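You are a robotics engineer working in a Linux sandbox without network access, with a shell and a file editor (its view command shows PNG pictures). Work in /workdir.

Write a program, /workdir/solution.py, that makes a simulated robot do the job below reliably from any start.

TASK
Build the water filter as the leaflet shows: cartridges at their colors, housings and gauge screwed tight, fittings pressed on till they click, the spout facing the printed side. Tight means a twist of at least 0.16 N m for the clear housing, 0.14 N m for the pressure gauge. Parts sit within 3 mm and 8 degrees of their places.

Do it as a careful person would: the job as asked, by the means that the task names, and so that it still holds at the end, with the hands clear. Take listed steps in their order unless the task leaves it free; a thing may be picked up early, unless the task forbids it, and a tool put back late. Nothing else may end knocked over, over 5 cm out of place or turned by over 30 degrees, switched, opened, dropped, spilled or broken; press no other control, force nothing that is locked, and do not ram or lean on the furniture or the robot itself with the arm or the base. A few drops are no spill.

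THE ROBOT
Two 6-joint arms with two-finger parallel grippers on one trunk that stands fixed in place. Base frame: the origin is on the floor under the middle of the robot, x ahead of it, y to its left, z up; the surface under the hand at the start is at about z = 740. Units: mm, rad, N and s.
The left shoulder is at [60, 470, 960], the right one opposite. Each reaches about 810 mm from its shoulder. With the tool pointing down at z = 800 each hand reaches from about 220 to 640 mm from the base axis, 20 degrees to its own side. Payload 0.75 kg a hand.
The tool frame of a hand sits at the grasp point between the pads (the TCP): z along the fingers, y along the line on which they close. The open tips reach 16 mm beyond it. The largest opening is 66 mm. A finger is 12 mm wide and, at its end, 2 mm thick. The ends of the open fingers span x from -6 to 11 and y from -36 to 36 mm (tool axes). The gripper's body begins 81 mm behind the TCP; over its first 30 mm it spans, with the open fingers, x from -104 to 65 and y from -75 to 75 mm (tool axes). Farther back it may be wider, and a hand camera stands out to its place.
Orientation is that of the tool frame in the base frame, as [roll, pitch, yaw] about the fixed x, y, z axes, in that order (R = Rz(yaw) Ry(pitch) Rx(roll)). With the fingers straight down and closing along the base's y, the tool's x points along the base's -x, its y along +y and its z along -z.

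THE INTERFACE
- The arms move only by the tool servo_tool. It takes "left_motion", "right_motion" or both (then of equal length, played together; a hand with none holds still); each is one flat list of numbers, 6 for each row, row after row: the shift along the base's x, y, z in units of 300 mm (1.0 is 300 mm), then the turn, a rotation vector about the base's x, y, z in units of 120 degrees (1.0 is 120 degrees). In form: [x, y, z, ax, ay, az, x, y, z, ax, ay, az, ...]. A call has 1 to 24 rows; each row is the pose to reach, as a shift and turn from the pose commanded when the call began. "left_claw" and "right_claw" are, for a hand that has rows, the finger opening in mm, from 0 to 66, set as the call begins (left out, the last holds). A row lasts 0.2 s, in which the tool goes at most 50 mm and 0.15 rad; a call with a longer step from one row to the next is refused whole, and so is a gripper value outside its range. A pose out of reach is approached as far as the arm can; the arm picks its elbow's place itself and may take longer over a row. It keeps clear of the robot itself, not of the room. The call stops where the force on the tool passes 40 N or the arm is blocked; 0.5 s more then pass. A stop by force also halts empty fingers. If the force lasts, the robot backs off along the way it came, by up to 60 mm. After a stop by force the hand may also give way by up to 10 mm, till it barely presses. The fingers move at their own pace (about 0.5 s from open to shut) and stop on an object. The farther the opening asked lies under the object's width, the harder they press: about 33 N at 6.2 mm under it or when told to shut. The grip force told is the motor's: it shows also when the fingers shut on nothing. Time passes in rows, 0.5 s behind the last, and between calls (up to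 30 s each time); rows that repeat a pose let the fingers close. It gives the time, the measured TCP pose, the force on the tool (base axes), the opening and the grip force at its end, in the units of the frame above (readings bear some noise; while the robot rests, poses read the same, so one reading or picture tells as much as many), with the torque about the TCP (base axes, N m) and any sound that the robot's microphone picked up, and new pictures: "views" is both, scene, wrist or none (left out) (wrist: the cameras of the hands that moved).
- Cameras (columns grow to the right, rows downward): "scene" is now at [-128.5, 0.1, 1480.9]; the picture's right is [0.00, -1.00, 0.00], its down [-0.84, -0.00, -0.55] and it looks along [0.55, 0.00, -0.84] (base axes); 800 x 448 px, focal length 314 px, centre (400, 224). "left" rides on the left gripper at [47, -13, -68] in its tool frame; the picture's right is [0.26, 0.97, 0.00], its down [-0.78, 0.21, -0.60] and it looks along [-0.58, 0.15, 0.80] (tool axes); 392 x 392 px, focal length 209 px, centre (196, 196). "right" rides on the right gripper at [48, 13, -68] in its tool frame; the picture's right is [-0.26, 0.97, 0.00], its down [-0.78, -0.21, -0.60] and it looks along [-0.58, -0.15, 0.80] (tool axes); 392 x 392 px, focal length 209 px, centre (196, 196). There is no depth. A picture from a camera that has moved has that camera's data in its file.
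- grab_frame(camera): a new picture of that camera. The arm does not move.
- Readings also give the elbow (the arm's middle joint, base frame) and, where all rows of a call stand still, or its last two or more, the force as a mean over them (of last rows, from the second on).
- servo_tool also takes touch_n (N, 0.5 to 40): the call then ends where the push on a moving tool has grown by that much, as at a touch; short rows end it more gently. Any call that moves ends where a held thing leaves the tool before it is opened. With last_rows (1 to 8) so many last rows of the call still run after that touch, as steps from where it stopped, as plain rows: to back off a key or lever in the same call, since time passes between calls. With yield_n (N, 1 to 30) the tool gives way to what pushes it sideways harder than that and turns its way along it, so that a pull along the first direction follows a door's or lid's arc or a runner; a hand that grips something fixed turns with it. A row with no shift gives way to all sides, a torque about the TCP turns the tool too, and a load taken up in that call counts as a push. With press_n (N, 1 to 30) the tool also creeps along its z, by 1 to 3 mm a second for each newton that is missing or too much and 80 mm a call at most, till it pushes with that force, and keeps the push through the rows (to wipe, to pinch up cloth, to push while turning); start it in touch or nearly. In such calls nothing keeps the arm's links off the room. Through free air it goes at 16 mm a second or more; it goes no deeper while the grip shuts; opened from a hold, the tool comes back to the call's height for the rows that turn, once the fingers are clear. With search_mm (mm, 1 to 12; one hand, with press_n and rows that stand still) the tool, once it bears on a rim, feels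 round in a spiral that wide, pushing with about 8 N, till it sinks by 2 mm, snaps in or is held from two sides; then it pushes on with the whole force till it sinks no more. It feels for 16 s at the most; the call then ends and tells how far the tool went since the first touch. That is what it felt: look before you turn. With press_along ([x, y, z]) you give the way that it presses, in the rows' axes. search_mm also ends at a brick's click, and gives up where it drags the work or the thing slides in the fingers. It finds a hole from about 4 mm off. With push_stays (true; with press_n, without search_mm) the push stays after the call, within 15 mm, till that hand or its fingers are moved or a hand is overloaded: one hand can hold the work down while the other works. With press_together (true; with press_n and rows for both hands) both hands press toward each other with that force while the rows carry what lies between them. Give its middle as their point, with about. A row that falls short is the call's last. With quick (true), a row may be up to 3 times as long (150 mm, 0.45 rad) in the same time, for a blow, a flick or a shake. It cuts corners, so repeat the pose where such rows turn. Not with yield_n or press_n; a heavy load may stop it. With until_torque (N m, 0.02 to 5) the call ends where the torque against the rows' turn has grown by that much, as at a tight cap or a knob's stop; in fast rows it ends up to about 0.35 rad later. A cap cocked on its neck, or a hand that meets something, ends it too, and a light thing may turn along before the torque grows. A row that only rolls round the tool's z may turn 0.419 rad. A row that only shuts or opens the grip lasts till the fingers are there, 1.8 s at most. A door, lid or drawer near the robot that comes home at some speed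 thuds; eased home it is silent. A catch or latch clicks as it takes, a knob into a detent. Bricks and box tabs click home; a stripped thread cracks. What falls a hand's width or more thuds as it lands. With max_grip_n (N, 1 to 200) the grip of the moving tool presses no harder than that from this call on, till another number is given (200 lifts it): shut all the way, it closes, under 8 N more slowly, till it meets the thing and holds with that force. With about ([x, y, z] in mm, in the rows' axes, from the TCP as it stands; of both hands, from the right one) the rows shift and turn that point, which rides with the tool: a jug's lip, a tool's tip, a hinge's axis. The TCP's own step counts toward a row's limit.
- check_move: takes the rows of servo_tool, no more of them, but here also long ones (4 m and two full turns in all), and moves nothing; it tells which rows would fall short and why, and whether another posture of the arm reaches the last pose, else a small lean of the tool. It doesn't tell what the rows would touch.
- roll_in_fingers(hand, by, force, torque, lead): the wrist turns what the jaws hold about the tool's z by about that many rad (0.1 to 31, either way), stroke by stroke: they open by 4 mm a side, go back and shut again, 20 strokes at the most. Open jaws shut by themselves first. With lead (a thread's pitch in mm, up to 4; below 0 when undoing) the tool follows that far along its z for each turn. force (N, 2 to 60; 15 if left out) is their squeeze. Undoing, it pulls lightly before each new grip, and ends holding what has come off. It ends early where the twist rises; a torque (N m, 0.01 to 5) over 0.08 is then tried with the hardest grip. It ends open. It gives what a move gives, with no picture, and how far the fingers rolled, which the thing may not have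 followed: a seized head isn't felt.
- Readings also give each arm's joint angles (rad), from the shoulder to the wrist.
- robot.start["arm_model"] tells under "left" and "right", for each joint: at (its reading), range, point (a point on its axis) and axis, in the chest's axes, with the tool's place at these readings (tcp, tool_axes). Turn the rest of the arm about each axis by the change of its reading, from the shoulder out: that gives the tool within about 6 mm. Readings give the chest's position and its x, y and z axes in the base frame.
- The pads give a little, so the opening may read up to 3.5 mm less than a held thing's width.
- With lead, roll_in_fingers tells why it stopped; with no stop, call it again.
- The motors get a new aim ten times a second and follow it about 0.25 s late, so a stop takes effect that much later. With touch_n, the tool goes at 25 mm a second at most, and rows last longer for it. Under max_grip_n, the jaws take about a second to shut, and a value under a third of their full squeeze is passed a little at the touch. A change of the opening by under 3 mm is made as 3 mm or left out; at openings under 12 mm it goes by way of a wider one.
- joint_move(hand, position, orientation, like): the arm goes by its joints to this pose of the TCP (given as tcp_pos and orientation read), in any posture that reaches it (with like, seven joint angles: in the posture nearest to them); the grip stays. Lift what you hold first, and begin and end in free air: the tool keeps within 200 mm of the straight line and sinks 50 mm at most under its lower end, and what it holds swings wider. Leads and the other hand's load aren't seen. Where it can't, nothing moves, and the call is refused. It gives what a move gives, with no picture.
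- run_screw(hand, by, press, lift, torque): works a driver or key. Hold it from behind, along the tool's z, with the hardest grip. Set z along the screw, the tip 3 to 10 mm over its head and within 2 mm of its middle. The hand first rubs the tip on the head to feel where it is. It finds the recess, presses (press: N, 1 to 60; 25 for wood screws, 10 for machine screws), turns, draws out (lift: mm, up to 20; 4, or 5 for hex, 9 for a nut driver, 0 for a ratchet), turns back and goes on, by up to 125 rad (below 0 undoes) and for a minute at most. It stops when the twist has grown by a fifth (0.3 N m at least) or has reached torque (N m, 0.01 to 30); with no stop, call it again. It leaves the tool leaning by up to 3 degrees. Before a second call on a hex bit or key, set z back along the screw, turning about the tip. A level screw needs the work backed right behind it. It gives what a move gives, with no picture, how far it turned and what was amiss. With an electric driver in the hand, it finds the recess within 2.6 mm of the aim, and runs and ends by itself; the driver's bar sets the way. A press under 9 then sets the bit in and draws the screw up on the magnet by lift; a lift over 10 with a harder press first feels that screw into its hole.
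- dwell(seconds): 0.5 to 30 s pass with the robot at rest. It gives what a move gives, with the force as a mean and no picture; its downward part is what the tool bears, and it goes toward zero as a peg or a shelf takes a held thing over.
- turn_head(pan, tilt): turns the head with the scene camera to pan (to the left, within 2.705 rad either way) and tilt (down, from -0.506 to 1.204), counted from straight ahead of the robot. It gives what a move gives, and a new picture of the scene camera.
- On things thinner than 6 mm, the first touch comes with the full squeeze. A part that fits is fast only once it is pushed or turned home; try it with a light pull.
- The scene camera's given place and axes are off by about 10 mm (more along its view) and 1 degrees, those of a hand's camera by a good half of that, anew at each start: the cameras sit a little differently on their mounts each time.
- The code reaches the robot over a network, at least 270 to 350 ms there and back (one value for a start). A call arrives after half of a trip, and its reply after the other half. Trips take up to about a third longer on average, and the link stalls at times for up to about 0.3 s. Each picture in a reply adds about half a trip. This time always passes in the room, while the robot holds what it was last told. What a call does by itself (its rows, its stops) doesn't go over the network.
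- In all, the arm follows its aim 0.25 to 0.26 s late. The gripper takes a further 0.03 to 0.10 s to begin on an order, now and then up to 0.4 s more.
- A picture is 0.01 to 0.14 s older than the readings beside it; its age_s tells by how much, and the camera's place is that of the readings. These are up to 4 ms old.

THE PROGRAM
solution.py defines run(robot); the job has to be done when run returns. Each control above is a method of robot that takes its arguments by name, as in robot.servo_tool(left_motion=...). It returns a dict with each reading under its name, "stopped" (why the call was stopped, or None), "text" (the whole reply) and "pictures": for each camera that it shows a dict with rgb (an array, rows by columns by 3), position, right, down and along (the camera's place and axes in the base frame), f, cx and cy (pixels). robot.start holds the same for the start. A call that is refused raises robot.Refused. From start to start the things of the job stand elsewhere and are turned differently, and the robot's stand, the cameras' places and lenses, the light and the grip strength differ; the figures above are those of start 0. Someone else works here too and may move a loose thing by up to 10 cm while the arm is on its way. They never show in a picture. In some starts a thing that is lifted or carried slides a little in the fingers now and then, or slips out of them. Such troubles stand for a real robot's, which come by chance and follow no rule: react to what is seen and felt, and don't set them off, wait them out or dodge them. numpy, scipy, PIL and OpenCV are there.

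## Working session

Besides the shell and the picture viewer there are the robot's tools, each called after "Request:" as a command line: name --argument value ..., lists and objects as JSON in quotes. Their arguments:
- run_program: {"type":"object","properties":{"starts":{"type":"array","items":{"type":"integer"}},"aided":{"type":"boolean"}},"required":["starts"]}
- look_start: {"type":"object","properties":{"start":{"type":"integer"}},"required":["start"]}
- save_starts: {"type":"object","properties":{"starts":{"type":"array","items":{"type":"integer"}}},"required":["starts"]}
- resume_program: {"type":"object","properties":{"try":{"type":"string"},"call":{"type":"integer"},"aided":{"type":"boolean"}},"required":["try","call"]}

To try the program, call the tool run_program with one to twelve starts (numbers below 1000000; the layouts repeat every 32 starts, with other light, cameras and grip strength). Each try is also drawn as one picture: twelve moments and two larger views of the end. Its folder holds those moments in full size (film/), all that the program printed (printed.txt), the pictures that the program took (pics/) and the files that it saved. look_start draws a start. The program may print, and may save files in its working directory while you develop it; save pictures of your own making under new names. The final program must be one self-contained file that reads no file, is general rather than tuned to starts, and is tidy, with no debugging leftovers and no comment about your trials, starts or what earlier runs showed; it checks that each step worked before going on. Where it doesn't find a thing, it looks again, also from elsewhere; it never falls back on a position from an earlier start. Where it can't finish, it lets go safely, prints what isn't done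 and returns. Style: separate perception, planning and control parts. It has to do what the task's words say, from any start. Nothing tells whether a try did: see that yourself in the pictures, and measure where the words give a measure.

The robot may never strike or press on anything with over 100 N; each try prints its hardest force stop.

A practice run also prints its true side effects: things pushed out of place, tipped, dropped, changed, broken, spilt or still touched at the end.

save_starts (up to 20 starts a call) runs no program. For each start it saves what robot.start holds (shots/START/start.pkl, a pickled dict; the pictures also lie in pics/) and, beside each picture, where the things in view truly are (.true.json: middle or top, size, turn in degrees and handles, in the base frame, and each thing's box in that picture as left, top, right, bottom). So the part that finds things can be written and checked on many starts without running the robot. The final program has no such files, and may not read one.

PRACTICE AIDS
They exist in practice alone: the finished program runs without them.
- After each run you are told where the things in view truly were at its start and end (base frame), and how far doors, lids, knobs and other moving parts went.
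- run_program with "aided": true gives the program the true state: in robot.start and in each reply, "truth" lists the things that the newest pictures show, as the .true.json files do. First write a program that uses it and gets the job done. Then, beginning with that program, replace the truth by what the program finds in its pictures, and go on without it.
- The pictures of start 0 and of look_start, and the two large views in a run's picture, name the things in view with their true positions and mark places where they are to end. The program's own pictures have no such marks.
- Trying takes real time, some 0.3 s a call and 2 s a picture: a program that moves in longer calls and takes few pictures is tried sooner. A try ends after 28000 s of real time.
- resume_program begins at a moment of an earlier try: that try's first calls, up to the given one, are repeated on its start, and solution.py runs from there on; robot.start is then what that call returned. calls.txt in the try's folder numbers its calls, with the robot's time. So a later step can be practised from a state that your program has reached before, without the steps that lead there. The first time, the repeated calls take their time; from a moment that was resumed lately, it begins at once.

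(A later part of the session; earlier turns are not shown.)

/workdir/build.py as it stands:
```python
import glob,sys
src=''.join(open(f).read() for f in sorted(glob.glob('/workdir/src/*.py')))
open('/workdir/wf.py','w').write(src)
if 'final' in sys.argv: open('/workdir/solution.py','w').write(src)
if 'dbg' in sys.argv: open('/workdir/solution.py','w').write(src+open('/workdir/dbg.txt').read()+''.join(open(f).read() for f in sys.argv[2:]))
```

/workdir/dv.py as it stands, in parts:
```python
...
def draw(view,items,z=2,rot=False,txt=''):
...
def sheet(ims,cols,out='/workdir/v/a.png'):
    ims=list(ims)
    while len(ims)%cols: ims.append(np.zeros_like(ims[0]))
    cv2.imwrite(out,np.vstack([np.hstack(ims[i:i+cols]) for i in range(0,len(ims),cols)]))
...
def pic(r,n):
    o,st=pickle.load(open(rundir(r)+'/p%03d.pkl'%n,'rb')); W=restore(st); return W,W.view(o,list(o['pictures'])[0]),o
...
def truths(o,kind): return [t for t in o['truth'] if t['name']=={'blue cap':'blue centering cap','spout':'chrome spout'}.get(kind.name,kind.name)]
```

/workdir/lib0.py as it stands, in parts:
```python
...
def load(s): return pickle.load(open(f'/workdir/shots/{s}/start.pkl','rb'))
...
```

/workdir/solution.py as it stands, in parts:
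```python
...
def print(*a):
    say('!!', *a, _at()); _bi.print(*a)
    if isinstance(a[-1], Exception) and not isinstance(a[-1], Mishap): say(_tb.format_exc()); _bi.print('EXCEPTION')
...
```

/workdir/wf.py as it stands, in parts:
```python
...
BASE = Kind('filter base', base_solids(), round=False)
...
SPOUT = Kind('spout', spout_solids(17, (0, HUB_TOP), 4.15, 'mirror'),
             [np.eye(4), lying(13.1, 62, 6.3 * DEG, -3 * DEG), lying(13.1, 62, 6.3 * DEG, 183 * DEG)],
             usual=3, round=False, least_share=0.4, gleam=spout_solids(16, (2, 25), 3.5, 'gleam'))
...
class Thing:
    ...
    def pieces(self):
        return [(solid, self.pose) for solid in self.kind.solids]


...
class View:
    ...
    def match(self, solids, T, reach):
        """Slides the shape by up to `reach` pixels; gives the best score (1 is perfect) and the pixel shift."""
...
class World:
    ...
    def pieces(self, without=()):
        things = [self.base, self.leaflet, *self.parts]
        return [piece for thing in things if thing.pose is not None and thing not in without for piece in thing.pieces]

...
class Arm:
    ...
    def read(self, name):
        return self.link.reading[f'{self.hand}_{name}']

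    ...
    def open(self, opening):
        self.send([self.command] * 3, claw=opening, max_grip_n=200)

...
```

```bash
cd /workdir; for s in 61 54; do echo == $s; awk '/STEP spout/{f=1} f' runs/038_start$s/t.txt | cut -c1-200; done; cat src/30_space.py
```

```text
== 61
STEP spout    [1771 p217 3954s]
    base p218 share 0.98 n89 moved [-0.4 -0.  -0.1] est-true [1.7 1.6] -0.3
    refine p219 spout r2 ok share 0.54 n155 [ 422.4 -449.2] rest 1 est-true [13.2 11.8  0.6] tilt 96/96
  pick spout right cost 29.0 grasp 79 w 34 lean 41>55 to [ 430. -300.] rest 0 [1778 p219 3970s]
    refine p220 spout r5 ok share 0.56 n152 [ 423.3 -449.8] rest 1 est-true [14.1 11.3  0.6] tilt 96/96
    glide left 0.2 [-0.1  0.5 -0.2 -0.1 -0.2  0.1] F -0.4 [1785 p220 3977s]
    gripped w 33.3 err [-1.8 -0.1 -0.2 -0.  -0.1 -0.1] q [  15.   29.  130. -101.   35.  -27.] [1786 p220 3979s]
    held p221 spout share 0.83 n203 [-0.3 -0.1  0.7  0.8  1.2  0.5] est-true [-17.8  -3.2   0.4] tilt 1/1
    glide left 2.5 [-0.9 -0.7 -2.5 -0.   0.3 -0. ] F 4.2 [1793 p221 3995s]
STEP spout    [1796 p221 3999s]
    base p222 share 0.98 n88 moved [-0.1 -0.  -0. ] est-true [1.6 1.5] -0.3
    refine p223 spout r5 ok share 0.86 n164 [ 431.4 -298.4] rest 0 est-true [-17.5  -1.4  -0.5] tilt 0/0
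  pick spout right cost 7.4 grasp 54 w 34 lean 50>50 to [482.2  66.5] rest None [1803 p223 4012s]
    refine p224 spout r5 ok share 0.48 n137 [ 435.8 -293.5] rest 0 est-true [-18.1  -6.4  -0.5] tilt 0/0
    glide left 0.6 [ 0.9  0.1 -0.6 -0.1 -0.2 -0. ] F 0.5 [1809 p224 4020s]
    gripped w 31.5 err [-0.6 -0.8  0.9  0.2 -0.3  0.7] q [   8.   54.   78.   36.   89. -144.] [1812 p224 4022s]
    base p225 share 0.95 n212 moved [0.2 0.2 0.1] est-true [1.6 1.8] -0.2
    held p225 spout share 0.64 n162 [ 8.1 -8.4  0.6  1.   2.1 -0.4] est-true [-17.   -2.9  -0.4] tilt 0/2
    base p226 share 0.93 n230 moved [ 0.5  0.  -0.1] est-true [1.9 2.2] -0.3
    held p226 spout share 0.78 n204 [ 1.7 -0.8 -0.3  0.7 -1.3  0.9] est-true [-17.9  -6.3   0.6] tilt 6/1
      REACH ['right hand out of reach, approached as far as the arm can: row 1 (row 1: joint 2 at its end (1 is at the shoulder); short by 4.0 mm and 0.0 rad)']
    enter left 0.3 [-0.2 -1.6  3.7 -1.6  0.4 -0.2] F -0.1 q [ 42.  70.  35.  50.  55. -77.] [1851 p226 4143s]
      REACH ['right hand out of reach, approached as far as the arm can: row 1 (row 1: joint 2 at its end (1 is at the shoulder); short by 3.0 mm and 0.0 rad)']
    glide left 0.4 [ 0.1 -0.1 -0.4 -0.4 -0.1  0.7] F -1.1 [1858 p226 4179s]
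    base p227 share 0.91 n160 moved [-1.3 -0.1 -0. ] est-true [1.1 1.2] -0.4
    held p227 spout share 0.83 n223 [ 0.2 -0.9 -0.7  0.2  1.4 -0.5] est-true [-16.9  -1.5   0.8] tilt 2/2
    base p228 share 0.98 n125 moved [-0.1 -0.2  0.1] est-true [1.2 0.9] -0.3
    measure p228 spout ok share 0.77 n221 [ 0.3  0.8  0.3 -1.7 -0.6 13.4] est-true [-17.2   0.5  -0.2] tilt 0/2
!! Mishap: a pose is out of reach [1867 p228 4213s]
STEP spout part   [1873 p228 4220s]
    base p229 share 0.98 n159 moved [ 0.2 -0.2 -0.1] est-true [1.5 0.9] -0.4
    measure p229 spout ok share 0.49 n69 [ 0.2  0.3  0.6 -0.   0.6  3.8] est-true [-17.3  -2.5   0.1] tilt 0/1
    sits True [1876 p229 4226s]
STEP spout part seen  [1876 p229 4226s]
    base p230 share 0.91 n170 moved [ 0.1 -0.1  0.1] est-true [1.6 0.9] -0.3
    enter left 7.3 [-2.3  2.1 -1.3  0.4  0.5 -0. ] F 5.6 q [-34.  61.  42. -30.  80. 102.] [1896 p230 4318s]
      heard snap
    press True dz -1.1 F 7.7 ft [20.5, -8.6, 12.4] [1898 p230 4331s]
STEP spout part   [1902 p230 4342s]
    base p231 share 0.92 n173 moved [-0.  -0.1 -0. ] est-true [1.7 0.8] 0.7
    measure p231 spout ok share 0.75 n128 [ 0.2 -0.5 -1.2  0.   0.   2. ] est-true [-16.6   6.5  -1.7] tilt 0/0
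    sits True [1903 p231 4343s]
!! The filter is built. [1909 p231 4351s]
== 54
STEP spout    [1395 p163 3454s]
    base p164 share 0.99 n141 moved [ 0.1 -0.3  0.1] est-true [ 3.3 -3.5] -0.3
    refine p165 spout r2 ok share 0.75 n169 [ 307.3 -505.7] rest 1 est-true [-24.7  -0.8   0.6] tilt 96/96
  pick spout right cost 8.2 grasp 65 w 34 lean 45>55 to [441.2  73.4] rest None [1400 p165 3467s]
    refine p166 spout r5 ok share 0.67 n171 [ 307.3 -505.5] rest 1 est-true [-24.7  -0.5   0.6] tilt 96/96
    glide left 0.2 [ 0.6 -0.4 -0.2  0.   0.   0.1] F 1.1 [1405 p166 3473s]
    gripped w 32.9 err [ 0.2 -0.1  0.4  0.1  0.   0.2] q [-21.  33. 123.  31.  64.  49.] [1406 p166 3475s]
    base p167 share 0.99 n210 moved [ 0.2 -0.2  0. ] est-true [ 3.3 -3.8] -0.3
    held p167 spout share 0.71 n186 [-0.2 -0.7  0.   0.2 -0.2 -0.1] est-true [14.5  8.5 -1.4] tilt 0/1
    enter left -2.8 [ 0.   1.   6.8  0.  -0.3 -0.7] F -1.1 q [ 42.  61.  57.  68.  49. -93.] [1433 p167 3535s]
    glide left 0.2 [ 0.6  0.8 -0.2  0.1 -0.5 -0.3] F -0.6 [1434 p167 3541s]
    base p168 share 1.00 n190 moved [-0.2 -0.2  0.1] est-true [ 3.  -3.7] -0.2
    held p168 spout share 0.88 n227 [-0.2 -0.3  1.1  0.2 -0.  -0. ] est-true [15.1  8.9 -0.8] tilt 1/1
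    base p169 share 0.98 n195 moved [-0.4  0.   0. ] est-true [ 2.9 -3.4] -0.2
    measure p169 spout ok share 0.76 n195 [ 0.4 -0.3  0.3  0.2  0.   1.7] est-true [14.6  9.3 -0.2] tilt 0/0
    glide left -0.1 [ 0.1  0.6  0.1 -0.4 -0.1 -0.4] F -1.2 [1448 p169 3570s]
    gripped w 32.9 err [ 0.4  0.9  0.5 -0.2 -0.3 -0.3] q [ 42.  63.  54.  67.  51. -93.] [1449 p169 3577s]
      heard snap
    press True dz -3.0 F 15.1 ft [14.9, 1.7, 21.8] [1459 p169 3638s]
STEP spout part   [1462 p169 3651s]
    base p170 share 0.98 n198 moved [ 0.2 -0.2 -0.1] est-true [ 2.8 -3.7] -0.2
    measure p170 spout ok share 0.80 n235 [ 0.1 -0.   0.1  0.9 -0.2  6.4] est-true [14.6 10.  -0.4] tilt 0/1
    sits True [1463 p170 3653s]
!! The filter is built. [1469 p170 3661s]


# ======================================================================================== planning

HOVER = 40.0
BODY_POINTS = surface_points(HAND_BODY, 20)
APPROACH_POINTS = surface_points(HAND_BODY + [solid.moved(pose(z=-HOVER)) for solid in HAND_BODY], 22)
ROBOT_BULK = [(box((-300, 190), (-700, 700), (765, 838), 'mask'), np.eye(4))] + [
    (drum(105, -130, 60, 'mask'), SHOULDER[hand]) for hand in HANDS]


@cache
def finger_points(opening):
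    tips, roots = finger_solids(opening)[:2], finger_solids(opening)[2:]
    return np.vstack([tips[0].vertices[:4], tips[1].vertices[:4], surface_points(tips, 8), surface_points(roots, 16)])


class Relief:
    """Height map of everything that the hands must keep off."""
    CELL, CORNER, SHAPE = 2.0, np.array([-100.0, -950.0]), (650, 950)

    def __init__(self, pieces):
        self.heights = np.zeros(self.SHAPE, np.float32)
        self._grown = {}
        for solid, T in [*pieces, *ROBOT_BULK]:
            cells = self.cells(carry(T, solid.vertices))
            low = cells.min(0)
            inside = np.zeros(cells.max(0) - low + 1, np.uint8)
            cv2.fillConvexPoly(inside, cv2.convexHull((cells - low)[:, ::-1].astype(np.int32)), 1)
            cells = np.argwhere(inside) + low
            planes = solid.planes @ inverse(T)
            roofs = planes[planes[:, 2] > 0.25]
            tops = (-(roofs[:, 3] + (cells * self.CELL + self.CORNER) @ roofs[:, :2].T) / roofs[:, 2]).min(1)
            np.maximum.at(self.heights, tuple(cells.T), tops)

    def cells(self, points):
        return np.rint((points[..., :2] - self.CORNER) / self.CELL).astype(np.int32).clip(0, np.subtract(self.SHAPE, 1))

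    def grown(self, margin):
        if margin not in self._grown:
            disc = cv2.getStructuringElement(cv2.MORPH_ELLIPSE, (2 * int(margin / self.CELL) + 1,) * 2)
            self._grown[margin] = cv2.dilate(self.heights, disc) + min(margin, 25)
        return self._grown[margin]

    def clear(self, points, margin, floor=0.0):
        """Whether all points (last but one axis) keep the margin from things, and `floor` from the table."""
        cells = self.cells(points)
        return (points[..., 2] > np.maximum(self.grown(margin)[cells[..., 0], cells[..., 1]], TABLE_Z + floor)).all(-1)

    def room(self, T, opening):
        """For each tool pose: 0 if the hand would touch on its way in, 1 if it just fits, up to 3 if it has plenty of room."""
        grades = np.zeros(len(T), int)
        for first in range(0, len(T), 500):
            batch = T[first:first + 500].astype(np.float32)
            fingers, body = carry(batch, finger_points(round(opening))), carry(batch, APPROACH_POINTS)
            fits = self.clear(fingers, 2.5, 1.2) & self.clear(body, 8, 6)
            grades[first:first + 500] = fits * (1 + self.clear(fingers, 8) * 1 + self.clear(body, 22, 14))
        return grades


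def posture_cost(q):
    """How poorly the arm works in these postures; infinite beyond its limits and near its singular ones."""
    shoulder, elbow, wrist = q[..., 1], q[..., 2], q[..., 4]
    usable = ((q > JOINT_LOW + 0.1) & (q < JOINT_HIGH - (0.1, 0.025, 0.35, 0.1, 0.1, 0.1))).all(-1) & (elbow > 0.48) & (wrist > 0.33)
    cost = (3 * (0.95 - elbow).clip(0) ** 2 + 2 * (0.7 - wrist).clip(0) ** 2 + (wrist - 1.7).clip(0)
            + 15 * (shoulder - 1.1).clip(0) + 0.2 * q[..., 3] ** 2 + 0.02 * q[..., 5] ** 2)
    return np.where(usable, cost, np.inf)


def lean(T):
    """The angle between the fingers and straight down."""
    return np.arccos((-T[..., 2, 2]).clip(-1, 1))


def swivelled(T, angle):
    """Tool poses turned about the vertical through their pads."""
    pads = pose(*np.moveaxis(carry(T, PAD), -1, 0))
    return pads @ rot_z(angle) @ inverse(pads) @ T if angle else T


@dataclass(eq=False)
class Grasp:
    """A way to hold a part: the tool's pose in the part's frame, and whether it serves to put the part in place."""
    tool: np.ndarray
    width: float
    opening: float
    force: float
    final: bool


def spares_hand(kind, tool):
    """Whether the part stays clear of the hand's body when the tool is at this pose in the part's frame."""
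    points = np.c_[carry(inverse(tool), kind.skin), np.ones(len(kind.skin))]
    return all((points @ solid.planes.T).max(1).min() > 5 for solid in HAND_BODY)


def pinches(kind, site, width, tilts, final=(-20, 45), floor=None, force=200.0, spare=8.0):
    """Grasps that close along the y axis of `site` and tilt about it. `floor` is a surface under the fingertips."""
    grasps = []
    for tilt in tilts:
        reach = 5.4 * np.cos(tilt * DEG) + 4.9 * abs(np.sin(tilt * DEG))
        rise = 0 if floor is None else max(0, floor + 1.8 + reach - site[2, 3])
        tool = site @ pose(z=rise) @ rot_y(np.pi - tilt * DEG) @ pose(*-PAD)
        if spares_hand(kind, tool):
            grasps.append(Grasp(tool, width, min(width + 2 * spare, MAX_OPENING), force,
                                final is not None and final[0] <= tilt <= final[1]))
    return grasps


@cache
def grasps_of(kind):
    upright, any_tilt, sides = (-50, -45, -40, -35, *range(-30, 61, 10)), range(-170, 181, 10), (0, np.pi)
    if kind is SEAL:
        return (pinches(kind, pose(z=5), 30, upright, floor=0, force=5)
                + pinches(kind, pose(z=4.5), 30, [tilt for tilt in any_tilt if 60 < abs(tilt) < 150], None, force=5))
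    if kind is CAP:
        return pinches(kind, pose(z=13), 22, upright, floor=9) + pinches(kind, pose(z=3.5), 47, any_tilt, None)
    if kind is HOUSING:
        return (pinches(kind, pose(z=119), 57.6, any_tilt, (-5, 25))
                + [grasp for z in (92, 62, 32, 9) for grasp in pinches(kind, pose(z=z), 56.5, any_tilt, None)])
    if kind is BASE:
        return [grasp for post in POSTS for turn in np.arange(0, 360, 15) * DEG
                for grasp in pinches(kind, pose(*post, 35) @ rot_z(turn), 46, range(0, 51, 10), floor=PLATE_TOP + 1.5)]
    if kind is ELBOW:
        return [grasp for side in sides for grasp in
                pinches(kind, pose(z=20.7) @ rot_z(side), 21.2, upright)
                + pinches(kind, pose(z=14.8) @ rot_x(side + np.pi / 2), 29.7, any_tilt, None)
                + [grasp for roll in (-9 * DEG, 9 * DEG) for grasp in
                   pinches(kind, rot_z(roll) @ pose(8.6, 0, 20.7) @ rot_z(side + np.pi / 2), 38.4, any_tilt, None)]]
    if kind is SPOUT:
        tilts = [sign * tilt for sign in (-1, 1) for tilt in (45, 50, 55, 70, 85, 100, 115)]
        return [grasp for turn in range(0, 360, 15) for grasp in
                pinches(kind, pose(z=16) @ rot_z(turn * DEG), 34, tilts if turn % 180 in (75, 90, 105) else (45, 50), (40, 55), spare=11)]
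    high, low, width = {GAUGE: (26, 8, 19.4), RED_CAP: (12, 7, 20), KNOB: (14, 8, 31.6)}.get(kind, (72, 45, 39.6))
    return (pinches(kind, pose(z=high), 2 * kind.radius, sorted({*upright, *any_tilt}))
            + pinches(kind, pose(z=low), width, [tilt for tilt in any_tilt if abs(tilt) > 35], None))


@cache
def pushes_of(kind):
    """Tool poses (part's frame) to push a fitting down with the fingertips, and the opening to come in with.

    On the spout's hub the fingers close round the tube, so that they can't slide off.
    """
    top, opening, ahead = (HUB_TOP + 4, 24.0, 4.0) if kind is SPOUT else (kind.height, 0.0, 0.0)
    tools = [pose(z=top) @ rot_z(turn * DEG) @ pose(ahead) @ rot_y(np.pi - tilt * DEG) @ pose(*-FINGERTIP) @ pose(4.9 * (tilt > 0))
             for turn in range(0, 360, 15) for tilt in (0, 10, 20, 30, 45, 50, 55)]
    return np.array([tool for tool in tools if spares_hand(kind, tool)]), opening
```

```bash
cd /workdir; cat src/32_planner.py
```

```text
MOST_WRIST_BEND = 2.12


@dataclass
class Move:
    """One pick and place. `turn` picks one of the part's poses that are alike; `rest` is None if it goes on the base."""
    hand: str
    grasp: Grasp
    turn: np.ndarray
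    target: np.ndarray
    rest: int
    cost: float


@dataclass
class Clearing:
    """An area that a part is to be put out of, marked by pieces, and the pose that the base is going to have."""
    pieces: list
    base: np.ndarray


def built(base, places):
    """The pieces of a base at this pose that carries the parts of these places."""
    return [(solid, base) for solid in BASE.solids] + [
        (solid, base @ place.mount(place.lodge)) for place in places for solid in place.kind.solids]


class Planner:
    """Chooses hands, grasps, resting spots and ways. `restlessness` blurs the costs, so that what failed is not repeated."""
    REGRASP_COST = 2.5

    def __init__(self, world):
        self.world, self.calibration = world, world.calibration
        self.dice, self.restlessness = np.random.default_rng(0), 0.0

    def relief(self, *without):
        return Relief(self.world.pieces(without))

    def pose_costs(self, hand, T, opening, relief, rise=25.0, lean_weight=1.0):
        """The cost of working with the tool at each pose, which is entered from `rise` above."""
        flat = T.reshape(-1, 4, 4)
        costs = np.where(lean(flat) < 95 * DEG, lean_weight * (lean(flat) / 0.8) ** 2 + (flat[:, 2, 1] / 0.4) ** 2, np.inf)
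        for height, back in ((0, 0), (rise, 0), (4, HOVER)):
            alive = np.flatnonzero(np.isfinite(costs))
            costs[alive] += posture_cost(self.calibration.joints(hand, raised(backed(flat[alive], back), height))) / 3
        alive = np.flatnonzero(np.isfinite(costs))
        costs[alive] += np.array([np.inf, 1.2, 0.5, 0])[relief.room(flat[alive], opening)]
        costs += self.restlessness * (self.dice.random() + self.dice.random(len(costs)))
        return costs.reshape(T.shape[:-2])

    def grasp_costs(self, kind, poses, relief, skew=0.0, **options):
        """Costs for part poses of any shape, with two more axes: hand and grasp."""
        return np.stack([np.stack([self.pose_costs(hand, swivelled(poses @ grasp.tool, skew), grasp.opening, relief, **options)
                                   for grasp in grasps_of(kind)], -1) for hand in HANDS], -2)

    def pick_costs(self, thing, relief):
        """The grasp costs of a loose part, and how much askew the fingers have to close on it if they can't do so squarely."""
        poses = raised(thing.pose, 3.0 * (thing.rest is None)) @ thing.kind.turns
        for skews in ([0.0], [-20 * DEG, 20 * DEG]):
            best = min(((self.grasp_costs(thing.kind, poses, relief, skew), skew) for skew in skews), key=lambda item: item[0].min())
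            if np.isfinite(best[0]).any():
                break
        return best

    def free_spots(self, kind, rest, relief):
        """Spots on the table with room for a part, spread out and at all turns, and the cost of their crowding."""
        outline = carry(kind.rests[rest], kind.vertices).astype(np.float32)
        outline = outline[ConvexHull(outline[:, :2]).vertices]
        outline = np.linspace(outline, np.roll(outline, 1, 0), 4, endpoint=False).reshape(-1, 3)
        outline = outline[np.unique(np.round(outline[:, :2] / 15), axis=0, return_index=True)[1]]
        grid = np.array(list(product(np.arange(250, 680, 15.0), np.arange(-600, 601, 15.0))))
        gaps = cv2.distanceTransform((relief.heights == 0).astype(np.uint8), cv2.DIST_L2, 5) * relief.CELL
        spots, rooms = [], []
        for yaw in np.linspace(0, 2 * np.pi, 18 if len(kind.yaws(kind.rests[rest])) > 1 else 1, endpoint=False):
            points = carry(on_table(*grid.T, yaw), np.vstack([outline, outline / 2]))
            room = gaps[tuple(np.moveaxis(relief.cells(points), -1, 0))].min(1) * self.world.lies_on_table(points, 30).all(1)
            while room.max() > 22:
                x, y = grid[room.argmax()]
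                spots.append(on_table(x, y, yaw))
                rooms.append(room.max())
                room[length(grid - (x, y)) < 0.25 * abs(y) + 35] = 0
        return np.reshape(spots, (-1, 4, 4)), (1 - np.array(rooms) / 70).clip(0)

    def resting_costs(self, kind, rest, relief):
        """Poses to put a part down in (spot, alike) and the costs of holding it there."""
        spots, crowding = self.free_spots(kind, rest, relief)
        states = kind.alike(spots @ kind.rests[rest], 24 if rest == 0 else 4)
        wobble = 8.0 * (kind is SPOUT and rest == 0)
        return states, self.grasp_costs(kind, states, relief) + crowding.reshape(-1, 1, 1, 1) + wobble

    def transfer(self, thing, place, postures, clearing=None):
        """The first move of the cheapest way to get a part to its place, by way of the table where that is better.

        With a clearing, that move has to end on the table, outside of it. A part that has tumbled is set upright first.
        """
        kind, grasps, turns, around = thing.kind, grasps_of(thing.kind), thing.kind.turns, self.relief(thing)
        picks, skew = self.pick_costs(thing, around)
        if np.isinf(picks).all():
            return None
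        for h, hand in enumerate(HANDS):
            q = self.calibration.joints(hand, thing.pose @ turns[:, None] @ np.array([grasp.tool for grasp in grasps]))
            picks[:, h] += 0.05 * np.nan_to_num(np.abs(q - postures[hand])[..., 3:].sum(-1))
        seats = kind.alike((clearing.base if clearing else self.world.base.pose) @ place.mount(place.release))
        inserts = self.grasp_costs(kind, seats, Relief([]) if clearing else around, lean_weight=4.0,
                                   rise=place.entry - place.release + 20)
        inserts[..., [not grasp.final for grasp in grasps]] = np.inf
        usual = thing.rest in range(kind.usual)
        onward, by_table, tables = inserts.min(0), np.full(inserts.shape[1:], np.inf), []
        options = [(onward, seats[inserts.argmin(0)], None)] if usual and not (clearing or skew) else []
        relief = Relief(self.world.pieces([thing]) + clearing.pieces) if clearing else around
        for rest in range(kind.usual if usual else len(kind.rests)):
            if options and min((picks.min(0) + ends).min() for ends, _, _ in options) < (9 if rest else self.REGRASP_COST):
                break
            tables.append(self.resting_costs(kind, rest, relief))
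            for table_rest, (states, costs) in [*enumerate(tables)] * 3:
                if len(states):
                    worth = (costs + (onward if table_rest < kind.usual else by_table)).min((1, 2, 3), keepdims=True)
                    puts = (costs + worth.clip(0, 30 if clearing else np.inf) + self.REGRASP_COST).reshape(-1, *onward.shape)
                    options.append((puts.min(0), states.reshape(-1, 4, 4)[puts.argmin(0)], table_rest))
                    onward, by_table = np.minimum(onward, puts.min(0)), np.minimum(by_table, puts.min(0))
        totals = picks.min(0) + np.reshape([ends for ends, _, _ in options], (-1, *onward.shape))
        for k, h, g in np.argwhere(np.isfinite(totals))[np.argsort(totals[np.isfinite(totals)])[:20]]:
            _, targets, rest = options[k]
            hand, tool = HANDS[h], grasps[g].tool
            turn = inverse(thing.pose) @ swivelled(thing.pose @ turns[picks[:, h, g].argmin()] @ tool, skew) @ inverse(tool)
            over = raised(targets[h, g], 20 if rest is not None else place.entry - place.release + 15)
            if self.route(hand, *self.calibration.joints(hand, np.array([thing.pose @ turn, over]) @ tool), around,
                          grasps[g].width, carry(inverse(tool), kind.skin)) is not None:
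                return Move(hand, grasps[g], turn, targets[h, g], rest, totals[k, h, g])
        return None

    def refuge(self, hand, start, thing, held, opening):
        """Where a hand can put down the part that it holds: its pose there and its rest; None if nowhere."""
        kind, relief, options = thing.kind, self.relief(thing), []
        for rest, resting in enumerate(kind.rests):
            spots, crowding = self.free_spots(kind, rest, relief)
            states = kind.alike(spots @ resting)
            costs = self.pose_costs(hand, states @ inverse(held), opening, relief) + crowding[:, None]
            options += [(costs[k], states[k], rest) for k in zip(*np.nonzero(np.isfinite(costs)))]
        for _, target, rest in sorted(options, key=lambda item: item[0])[:20]:
            goal = self.calibration.joints(hand, raised(target, 20) @ inverse(held))
            if self.route(hand, start, goal, relief, opening, carry(held, kind.skin)) is not None:
                return target, rest
        return None

    def can_take(self, thing, relief):
        return np.isfinite(self.pick_costs(thing, relief)[0]).any()

    def hemmed_in(self, base, places):
        """The loose parts that the base, standing at this pose, would keep the hands from when their turn comes."""
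        last = {place.kind: k for k, place in enumerate(places)}
        return [thing for thing in self.world.loose() if length(thing.pose[:2, 3] - base[:2, 3]) < 380
                and not self.can_take(thing, Relief(self.world.leaflet.pieces + built(base, places[:last[thing.kind]])))]

    def obstacle(self, thing):
        """A loose part whose removal would let a hand get at the thing, or help to; None if there is none."""
        near = sorted((other for other in self.world.loose() if other is not thing),
                      key=lambda other: length(other.pose[:2, 3] - thing.pose[:2, 3]))[:6]
        for count in range(1, len(near) + 1):
            if self.can_take(thing, self.relief(thing, *near[:count])):
                return near[count - 1]
        return None

    def best_pose(self, poses, opening, relief, hands=HANDS, **options):
        """The hand and the tool pose that suit best, or None."""
        costs = np.array([self.pose_costs(hand, poses, opening, relief, **options) for hand in hands])
        h, k = np.unravel_index(costs.argmin(), costs.shape)
        return (hands[h], poses[k]) if np.isfinite(costs[h, k]) else None

    def screwing(self, head, opening, relief):
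        """The hand, and the range of its last joint, to turn a part whose head is at this point (tool straight down)."""
        best = (0, None)
        for hand in HANDS:
            q = np.tile(self.calibration.joints(hand, pose(*head) @ rot_y(np.pi)), (31, 1))
            q[:, 5] = np.linspace(-150, 150, 31) * DEG
            if np.isfinite(posture_cost(q[15])):
                free = relief.room(self.calibration.tool(hand, q), opening) > 0
                edges = np.flatnonzero(np.diff(np.r_[0, free, 0])).reshape(-1, 2)
                for first, end in edges[np.diff(edges)[:, 0] > 6]:
                    best = max(best, (end - first + 10 / (1 + posture_cost(q[15])), (hand, q[first, 5], q[end - 1, 5])),
                               key=lambda item: item[0])
        return best[1]

    # ---- ways

    def lifted(self, hand, q, height, radius):
        """Postures from q straight up by `height`, drawn in where the arm would get too stretched, then to `radius`."""
        T, shoulder = self.calibration.tool(hand, q), self.calibration.shoulder(hand)[:3, 3]
        wrist = T[:3, 3] - HAND_LENGTH * T[:3, 2] - shoulder
        rises = np.r_[np.arange(12, min(height, 40), 12), np.arange(45, height, 30), height]
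        radii = np.minimum(length(wrist[:2]), np.sqrt(max(597, length(wrist)) ** 2 - (wrist[2] + rises) ** 2))
        rises, radii = np.r_[rises, height], np.r_[radii, min(radii[-1], radius)]
        shifts = np.outer(radii / length(wrist[:2]) - 1, wrist[:2])
        way = np.vstack([q, self.calibration.joints(hand, pose(*shifts.T, rises) @ T)])
        way[:, 4] = way[:, 4].clip(None, max(q[4], MOST_WRIST_BEND))
        return way

    def route(self, hand, start, goal, relief, opening, load=None):
        """Postures that lead from start to goal over all things; `load` are points of a held part (tool frame)."""
        points = np.vstack([finger_points(round(opening)), BODY_POINTS] + ([] if load is None else [load]))
        lowest = [carry(self.calibration.tool(hand, q), points)[:, 2].min() for q in (start, goal)]
        far = length(forward(start)[:2, 3] - forward(goal)[:2, 3]) > 150
        heights = np.roll(np.arange(30, 280, 30), -3 * far)
        for margin, radius, cruise in product((25, 12), (600, 430, 300), TABLE_Z + heights):
            up, down = (self.lifted(hand, q, max(cruise - z, 0), radius) for q, z in zip((start, goal), lowest))
            across = np.linspace(up[-1], down[-1], 30)
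            if not ((across > JOINT_LOW) & (across < JOINT_HIGH)).all() or np.vstack([up, down])[:, 4].min() < 0.25:
                continue
            ends = np.vstack([part for way in (up, down) for part in (np.linspace(way[-2], way[-1], 8), way[way[:, 4] == MOST_WRIST_BEND])])
            if (relief.clear(carry(self.calibration.tool(hand, across), points), margin, margin).all()
                    and relief.clear(carry(self.calibration.tool(hand, ends), points), margin / 2).all()):
                way = np.vstack([up, up[-1:], down[-1:], down[::-1]])
                return way[np.r_[True, length(np.diff(way, axis=0)) > 1e-4]][1:]
        return None

    def lookout(self, hand, work, thing):
        """A posture near the working pose from which the hand's camera sees the thing well, from above."""
        best, mount, relief = (-np.inf, None), self.calibration.mount(hand), self.relief()
        points = carry(thing.pose, thing.kind.skin)
        top = max(points[:, 2].max(), TABLE_Z + thing.kind.height * (thing.doubt >= UNCONFIRMED))
        for swing, back, rise in product((0, 25, 50), (55, 90, 130), (0, 25, 50, 90)):
            T = raised(backed(work @ rot_y(-swing * DEG), back), rise)
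            q = self.calibration.joints(hand, T)
            seen, sight = carry(inverse(T @ mount), points), points.mean(0) - (T @ mount)[:3, 3]
            above = carry(T, finger_points(MAX_OPENING))[:, 2].min() > top + 12
            if above and np.isfinite(posture_cost(q)) and relief.room(T[None], MAX_OPENING)[0] > 1:
                score = (np.mean((np.abs(seen[:, :2]) < 0.85 * seen[:, 2:]).all(1)) - (back + rise + swing) / 600
                         + min(-sight[2] / length(sight), 0.85) + self.restlessness * self.dice.random() / 2)
                best = max(best, (score, q), key=lambda item: item[0])
        return best[1]

    def viewpoints(self, hand, point, relief, distances=(260, 420), count=1200):
        """Safe postures, high over the table, from which the hand's camera looks at a point."""
        dice, mount = np.random.default_rng(1), self.calibration.mount(hand)
        offset = point - SHOULDER[hand][:3, 3]
        T = (rot_z(np.arctan2(offset[1], offset[0]) + dice.uniform(-1, 1, count))
             @ rot_y(np.pi - dice.uniform(0, 0.9, count)) @ rot_z(dice.uniform(-2.8, 2.8, count)))
        sight = carry(T @ mount, (0, 0.22, 1)) - (T @ mount)[:, :3, 3]
        T = pose(*(point - sight * dice.uniform(*distances, (count, 1)) - (T @ mount)[:, :3, 3]).T) @ T
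        q = self.calibration.joints(hand, T)
        points = carry(T, np.vstack([finger_points(MAX_OPENING), BODY_POINTS])[::3])
        return q[(posture_cost(q) < 1.5) & (sight[:, 2] < -0.65) & relief.clear(points, 40, 165)]

    def outlooks(self, point, distance, slant=0.0, count=1):
        """Hands and postures that see a point from different sides, about that far off and that much from the vertical."""
        relief = self.relief()
        options = [(hand, q) for hand in HANDS for q in self.viewpoints(hand, point, relief, (0.8 * distance, 1.6 * distance))]
        if not options:
            return []
        rays = np.array([self.calibration.camera(hand, q)[:3, 3] for hand, q in options]) - point
        sights = rays / length(rays)[:, None]
        hidden = ~relief.clear(point + sights[:, None, None] * np.arange(15, 200, 5)[:, None, None], 4)
        costs = (np.abs(np.arccos(sights[:, 2]) - slant) + np.abs(length(rays) / distance - 1) + hidden.sum(1) / 5
                 + [length(SHOULDER[hand][:3, 3] - point) / 1000 for hand, _ in options]
                 + self.restlessness * self.dice.random(len(options)) / 2)
        chosen = []
        for _ in range(count):
            k = costs.argmin()
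            chosen.append(options[k])
            costs += 3 * (1 - length(sights - sights[k]) / 0.8).clip(0)
        return chosen

    def calibration_postures(self, hand, relief, count):
        """Views of the base that together tell most about the arm's errors."""
        candidates = self.viewpoints(hand, carry(self.calibration.base, (0, 0, PLATE_TOP)), relief)[:120]
        weights = [self.calibration.sensitivity(lambda: self.calibration.camera(hand, q)) / np.repeat((0.5, 0.003), 3)[:, None]
                   for q in candidates]
        covariance, chosen = np.diag(Calibration.PRIOR ** 2), []
        for _ in range(min(count, len(candidates))):
            k = np.argmax([np.linalg.det(np.eye(6) + A @ covariance @ A.T) for A in weights])
            A = weights[k]
            covariance = covariance - covariance @ A.T @ np.linalg.solve(np.eye(6) + A @ covariance @ A.T, A @ covariance)
            chosen.append(candidates[k])
        return sorted(chosen, key=lambda q: q[5])

    # ---- where the base should stand

    def base_costs(self, bases, places):
        """How hard the open steps would be with the base at each of these poses."""
        total = np.zeros(len(bases))
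        for place in places:
            at = carry(bases, (*place.xy, 0))
            total += ((290 - at[:, 0]).clip(0) / 20) ** 2
            total += ((110 - np.abs(carry(inverse(self.world.leaflet.pose), at)[:, 0])).clip(0) / 40) ** 2
            if place.kind is SPOUT:
                tools = [grasp.tool for grasp in grasps_of(SPOUT) if grasp.final and grasp.tool[1, 2] < -0.7]
                poses, relief = bases[:, None] @ place.mount(place.release) @ tools, Relief(self.world.leaflet.pieces)
                total += 2 * np.min([self.pose_costs(hand, poses, 56, relief, 40, 0) for hand in HANDS], (0, 2)).clip(0, 25)
                continue
            sources = [thing.pose[:2, 3] for thing in self.world.loose(place.kind)]
            upright = 520 if place.kind is HOUSING else 545
            limit = upright + {HOUSING: 42, GAUGE: 25}.get(place.kind, 130)
            costs = []
            for hand in HANDS:
                shoulder = SHOULDER[hand][:2, 3]
                reach = length(at[:, :2] - shoulder)
                relay = np.mean([np.clip((length(source - shoulder) - 580) / 60, 0, 2.5) for source in sources] or [0])
                costs.append(((reach - upright + 15).clip(0) / 60) ** 2 + relay * (1 if place.kind.usual == 1 else 0.4)
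                             + (reach > limit) * (15 + (reach - limit) / 10))
            total += np.min(costs, 0)
        corners = carry(bases, [(x, y, 0) for x in (-150, 150) for y in (-68, 68)])
        return np.where((self.world.lies_on_table(corners, 12) & (corners[..., 0] > 215)).all(1), total, 1e4)

    def base_drags(self, places):
        """Ways to drag the base to a better place: (poses on the way, parts that are in the way), best first."""
        base, shifts = self.calibration.base, np.arange(-260, 261, 20.0)
        steps = np.array(list(product(shifts, shifts, np.arange(-120, 121, 10) * DEG)))
        pivot = carry(base, (*POSTS[1], 0))

        def dragged(step):
            return pose(*pivot) @ pose(step[..., 0], step[..., 1]) @ rot_z(step[..., 2]) @ pose(*-pivot) @ base

        gains = min(self.base_costs(base[None], places)[0], 300) - self.base_costs(dragged(steps), places) - (
            3 + length(steps[:, :2]) / 100 + 1.5 * np.abs(steps[:, 2]))
        things = self.world.loose() + [self.world.leaflet]
        skins = [carry(thing.pose, thing.kind.skin) for thing in things]
        skins = [skin[skin[:, 2] < skin[:, 2].min() + 80][:, :3] for skin in skins]
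        skins = [skin[np.unique(np.round(skin[:, :2] / 10), axis=0, return_index=True)[1]] for skin in skins]
        firsts = np.cumsum([0] + [len(skin) for skin in skins[:-1]])
        points = np.vstack(skins)
        needed = np.minimum(base_gaps(base[None], points)[0] - 3, 18)
        ranked = []
        for k in np.argsort(-gains)[:2500]:
            if gains[k] <= max([0] + sorted(item[0] for item in ranked)[-40:-39]):
                break
            way = dragged(steps[k] * np.linspace(0, 1, 9)[:, None])
            hit = np.add.reduceat((base_gaps(way, points) < needed).any(0), firsts) > 0
            blockers = [thing for thing, flag in zip(things, hit) if flag]
            if not hit[-1] and gains[k] > 3 * len(blockers):
                ranked.append((gains[k] - 3 * len(blockers), way, blockers))
        return [item[1:] for item in sorted(ranked, key=lambda item: -item[0])[:40]]

    def base_grasp(self, way, without):
        """The hand and grasp to drag the base along these poses, or None."""
        grasps = grasps_of(BASE)
        tools = np.array([grasp.tool for grasp in grasps])
        here, around = self.relief(*without), self.relief(self.world.base, *without)
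        costs = np.array([self.pose_costs(hand, way[0] @ tools, MAX_OPENING, here) for hand in HANDS])
        costs += np.abs(carry(tools, PAD)[:, 0]) / 40
        for h, hand in enumerate(HANDS):
            alive = np.flatnonzero(np.isfinite(costs[h]))
            poses = way[::2, None] @ tools[alive]
            q = np.nan_to_num(self.calibration.joints(hand, poses))
            costs[h, alive] += self.pose_costs(hand, poses, MAX_OPENING, around).mean(0) + 6 * (1.05 - q[..., 2].min(0)).clip(0)
            costs[h, alive[(np.abs(np.diff(q, axis=0)) > 1).any((0, 2))]] = np.inf
        h, g = np.unravel_index(costs.argmin(), costs.shape)
        return (HANDS[h], grasps[g]) if np.isfinite(costs[h, g]) else None


def base_gaps(bases, points):
    """Distances of points from the base plate, for each of its poses."""
    beyond = np.abs(carry(inverse(bases), points)[..., :2]) - (150, 68)
    return length(beyond.clip(0)) + beyond.max(-1).clip(None, 0)
```

```bash
cd /workdir; cat > t62.py <<'E'
from dv import *
import re
for d in sorted(glob.glob('runs/03[1258]_*')):
    r=d.split('/')[1]; L=open(d+'/t.txt').read().split('\n')
    idx=[i for i,l in enumerate(L) if l.startswith('STEP spout')]
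    if not idx: continue
    out=[]
    for l in L[idx[0]:]:
        m=re.match(r'\s*(measure|held) p(\d+) spout (ok|FAIL)? ?share (\S+) n(\d+) \[(.*?)\]',l)
        if m:
            o,st=pickle.load(open(d+'/p%03d.pkl'%int(m[2]),'rb'))
            s=truths(o,SPOUT); b=truths(o,BASE)
            out.append('%s%s:%s sh%s T%s'%(m[1][0],m[2],m[6].split()[-1],m[4],'?' if not(s and b) else '%.0f'%((s[0]['yaw']-b[0]['yaw']+180)%360-180)))
        elif 'press ' in l: out.append('PRESS'+l.split()[1][0])
        elif 'Mishap' in l: out.append('MIS')
    print(r,' | '.join(out[-9:]))
E
python3 t62.py
```

```text
031_start0 h203:0.4 sh0.76 T-1 | h204:-0.1 sh0.73 T-1 | PRESST | m205:-0.3 sh0.80 T1
031_start1 h174:-0.9 sh0.86 T5 | h178:0.2 sh0.69 T-1 | h179:0.2 sh0.73 T0 | PRESST | m180:0.5 sh0.77 T-2
031_start16 h167:0.1 sh0.65 T2
035_start27 h191:0.7 sh0.89 T-6 | h192:-0. sh0.91 T-7 | PRESST | m193:-6.3 sh0.74 T-8 | m194:-7. sh0.76 T-8 | MIS | m195:-7.2 sh0.85 T-8 | MIS | m196:-5.6 sh0.68 T-8
035_start9 h239:-0.1 sh0.71 T-149 | h243:-0.3 sh0.89 T-12 | h247:-0.3 sh0.78 T-2 | h248:0. sh0.83 T-2 | PRESST | m249:-0.6 sh0.77 T-3
038_start51 MIS | h178:-0.4 sh0.67 T0 | h179:0.2 sh0.70 T1 | m180:-0.5 sh0.74 T-3 | PRESST | m181:1.4 sh0.77 T-2
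038_start52 MIS | h181:0.4 sh0.68 T2 | h182:-0. sh0.73 T2 | m183:0.4 sh0.87 T-1 | PRESST | m184:1.6 sh0.87 T0
038_start54 h167:-0.1 sh0.71 T2 | h168:-0. sh0.88 T2 | m169:1.7 sh0.76 T3 | PRESST | m170:6.4 sh0.80 T4
038_start56 MIS | m226:5.3 sh0.73 T130 | m227:-3.6 sh0.76 T130 | h228:-0.3 sh0.90 T47 | h232:0.2 sh0.63 T2 | h233:0. sh0.64 T1 | m234:0.4 sh0.70 T2 | PRESST | m235:2.2 sh0.70 T1
038_start57 h173:-0. sh0.83 T31 | h177:0.2 sh0.81 T2 | h178:-0.1 sh0.83 T2 | m179:0.5 sh0.84 T2 | PRESST | m180:-2.6 sh0.83 T0
038_start58 h181:-0.2 sh0.93 T-3 | h185:-0.1 sh0.67 T3 | h186:-0. sh0.75 T2 | m187:2.1 sh0.66 T3 | PRESST | m188:-1.7 sh0.62 T0
038_start61 h221:0.5 sh0.83 T40 | h225:-0.4 sh0.64 T45 | h226:0.9 sh0.78 T45 | h227:-0.5 sh0.83 T43 | m228:13.4 sh0.77 T45 | MIS | m229:3.8 sh0.49 T45 | PRESST | m231:2. sh0.75 T19
038_start62 h192:0.3 sh0.83 T5 | h193:0.1 sh0.86 T5 | m194:2.9 sh0.79 T4 | m195:-2.1 sh0.78 T0 | PRESST | m196:2.2 sh0.79 T2
038_start63 h173:-0.2 sh0.87 T2 | h174:0. sh0.93 T2 | m175:0.5 sh0.71 T1 | PRESST | m176:3.4 sh0.75 T5
```

```bash
cd /workdir; cat > t63.py <<'E'
from dv import *
ims=[]
for r,n in [(61,223),(61,224),(61,228),(61,229),(61,231),(54,169),(54,170),(63,175),(63,176),(62,194),(58,187),(57,179)]:
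    W,v,o=pic('038_start%d'%r,n); t=[t for t in W.parts if t.kind is SPOUT][0]
    ims.append(draw(v,[(SPOUT.solids,t.pose,W.pieces([t])+v.screens)],1.15,True,'%d p%d'%(r,n)))
sheet(ims,4)
E
python3 t63.py
```

```text
(no output)
```

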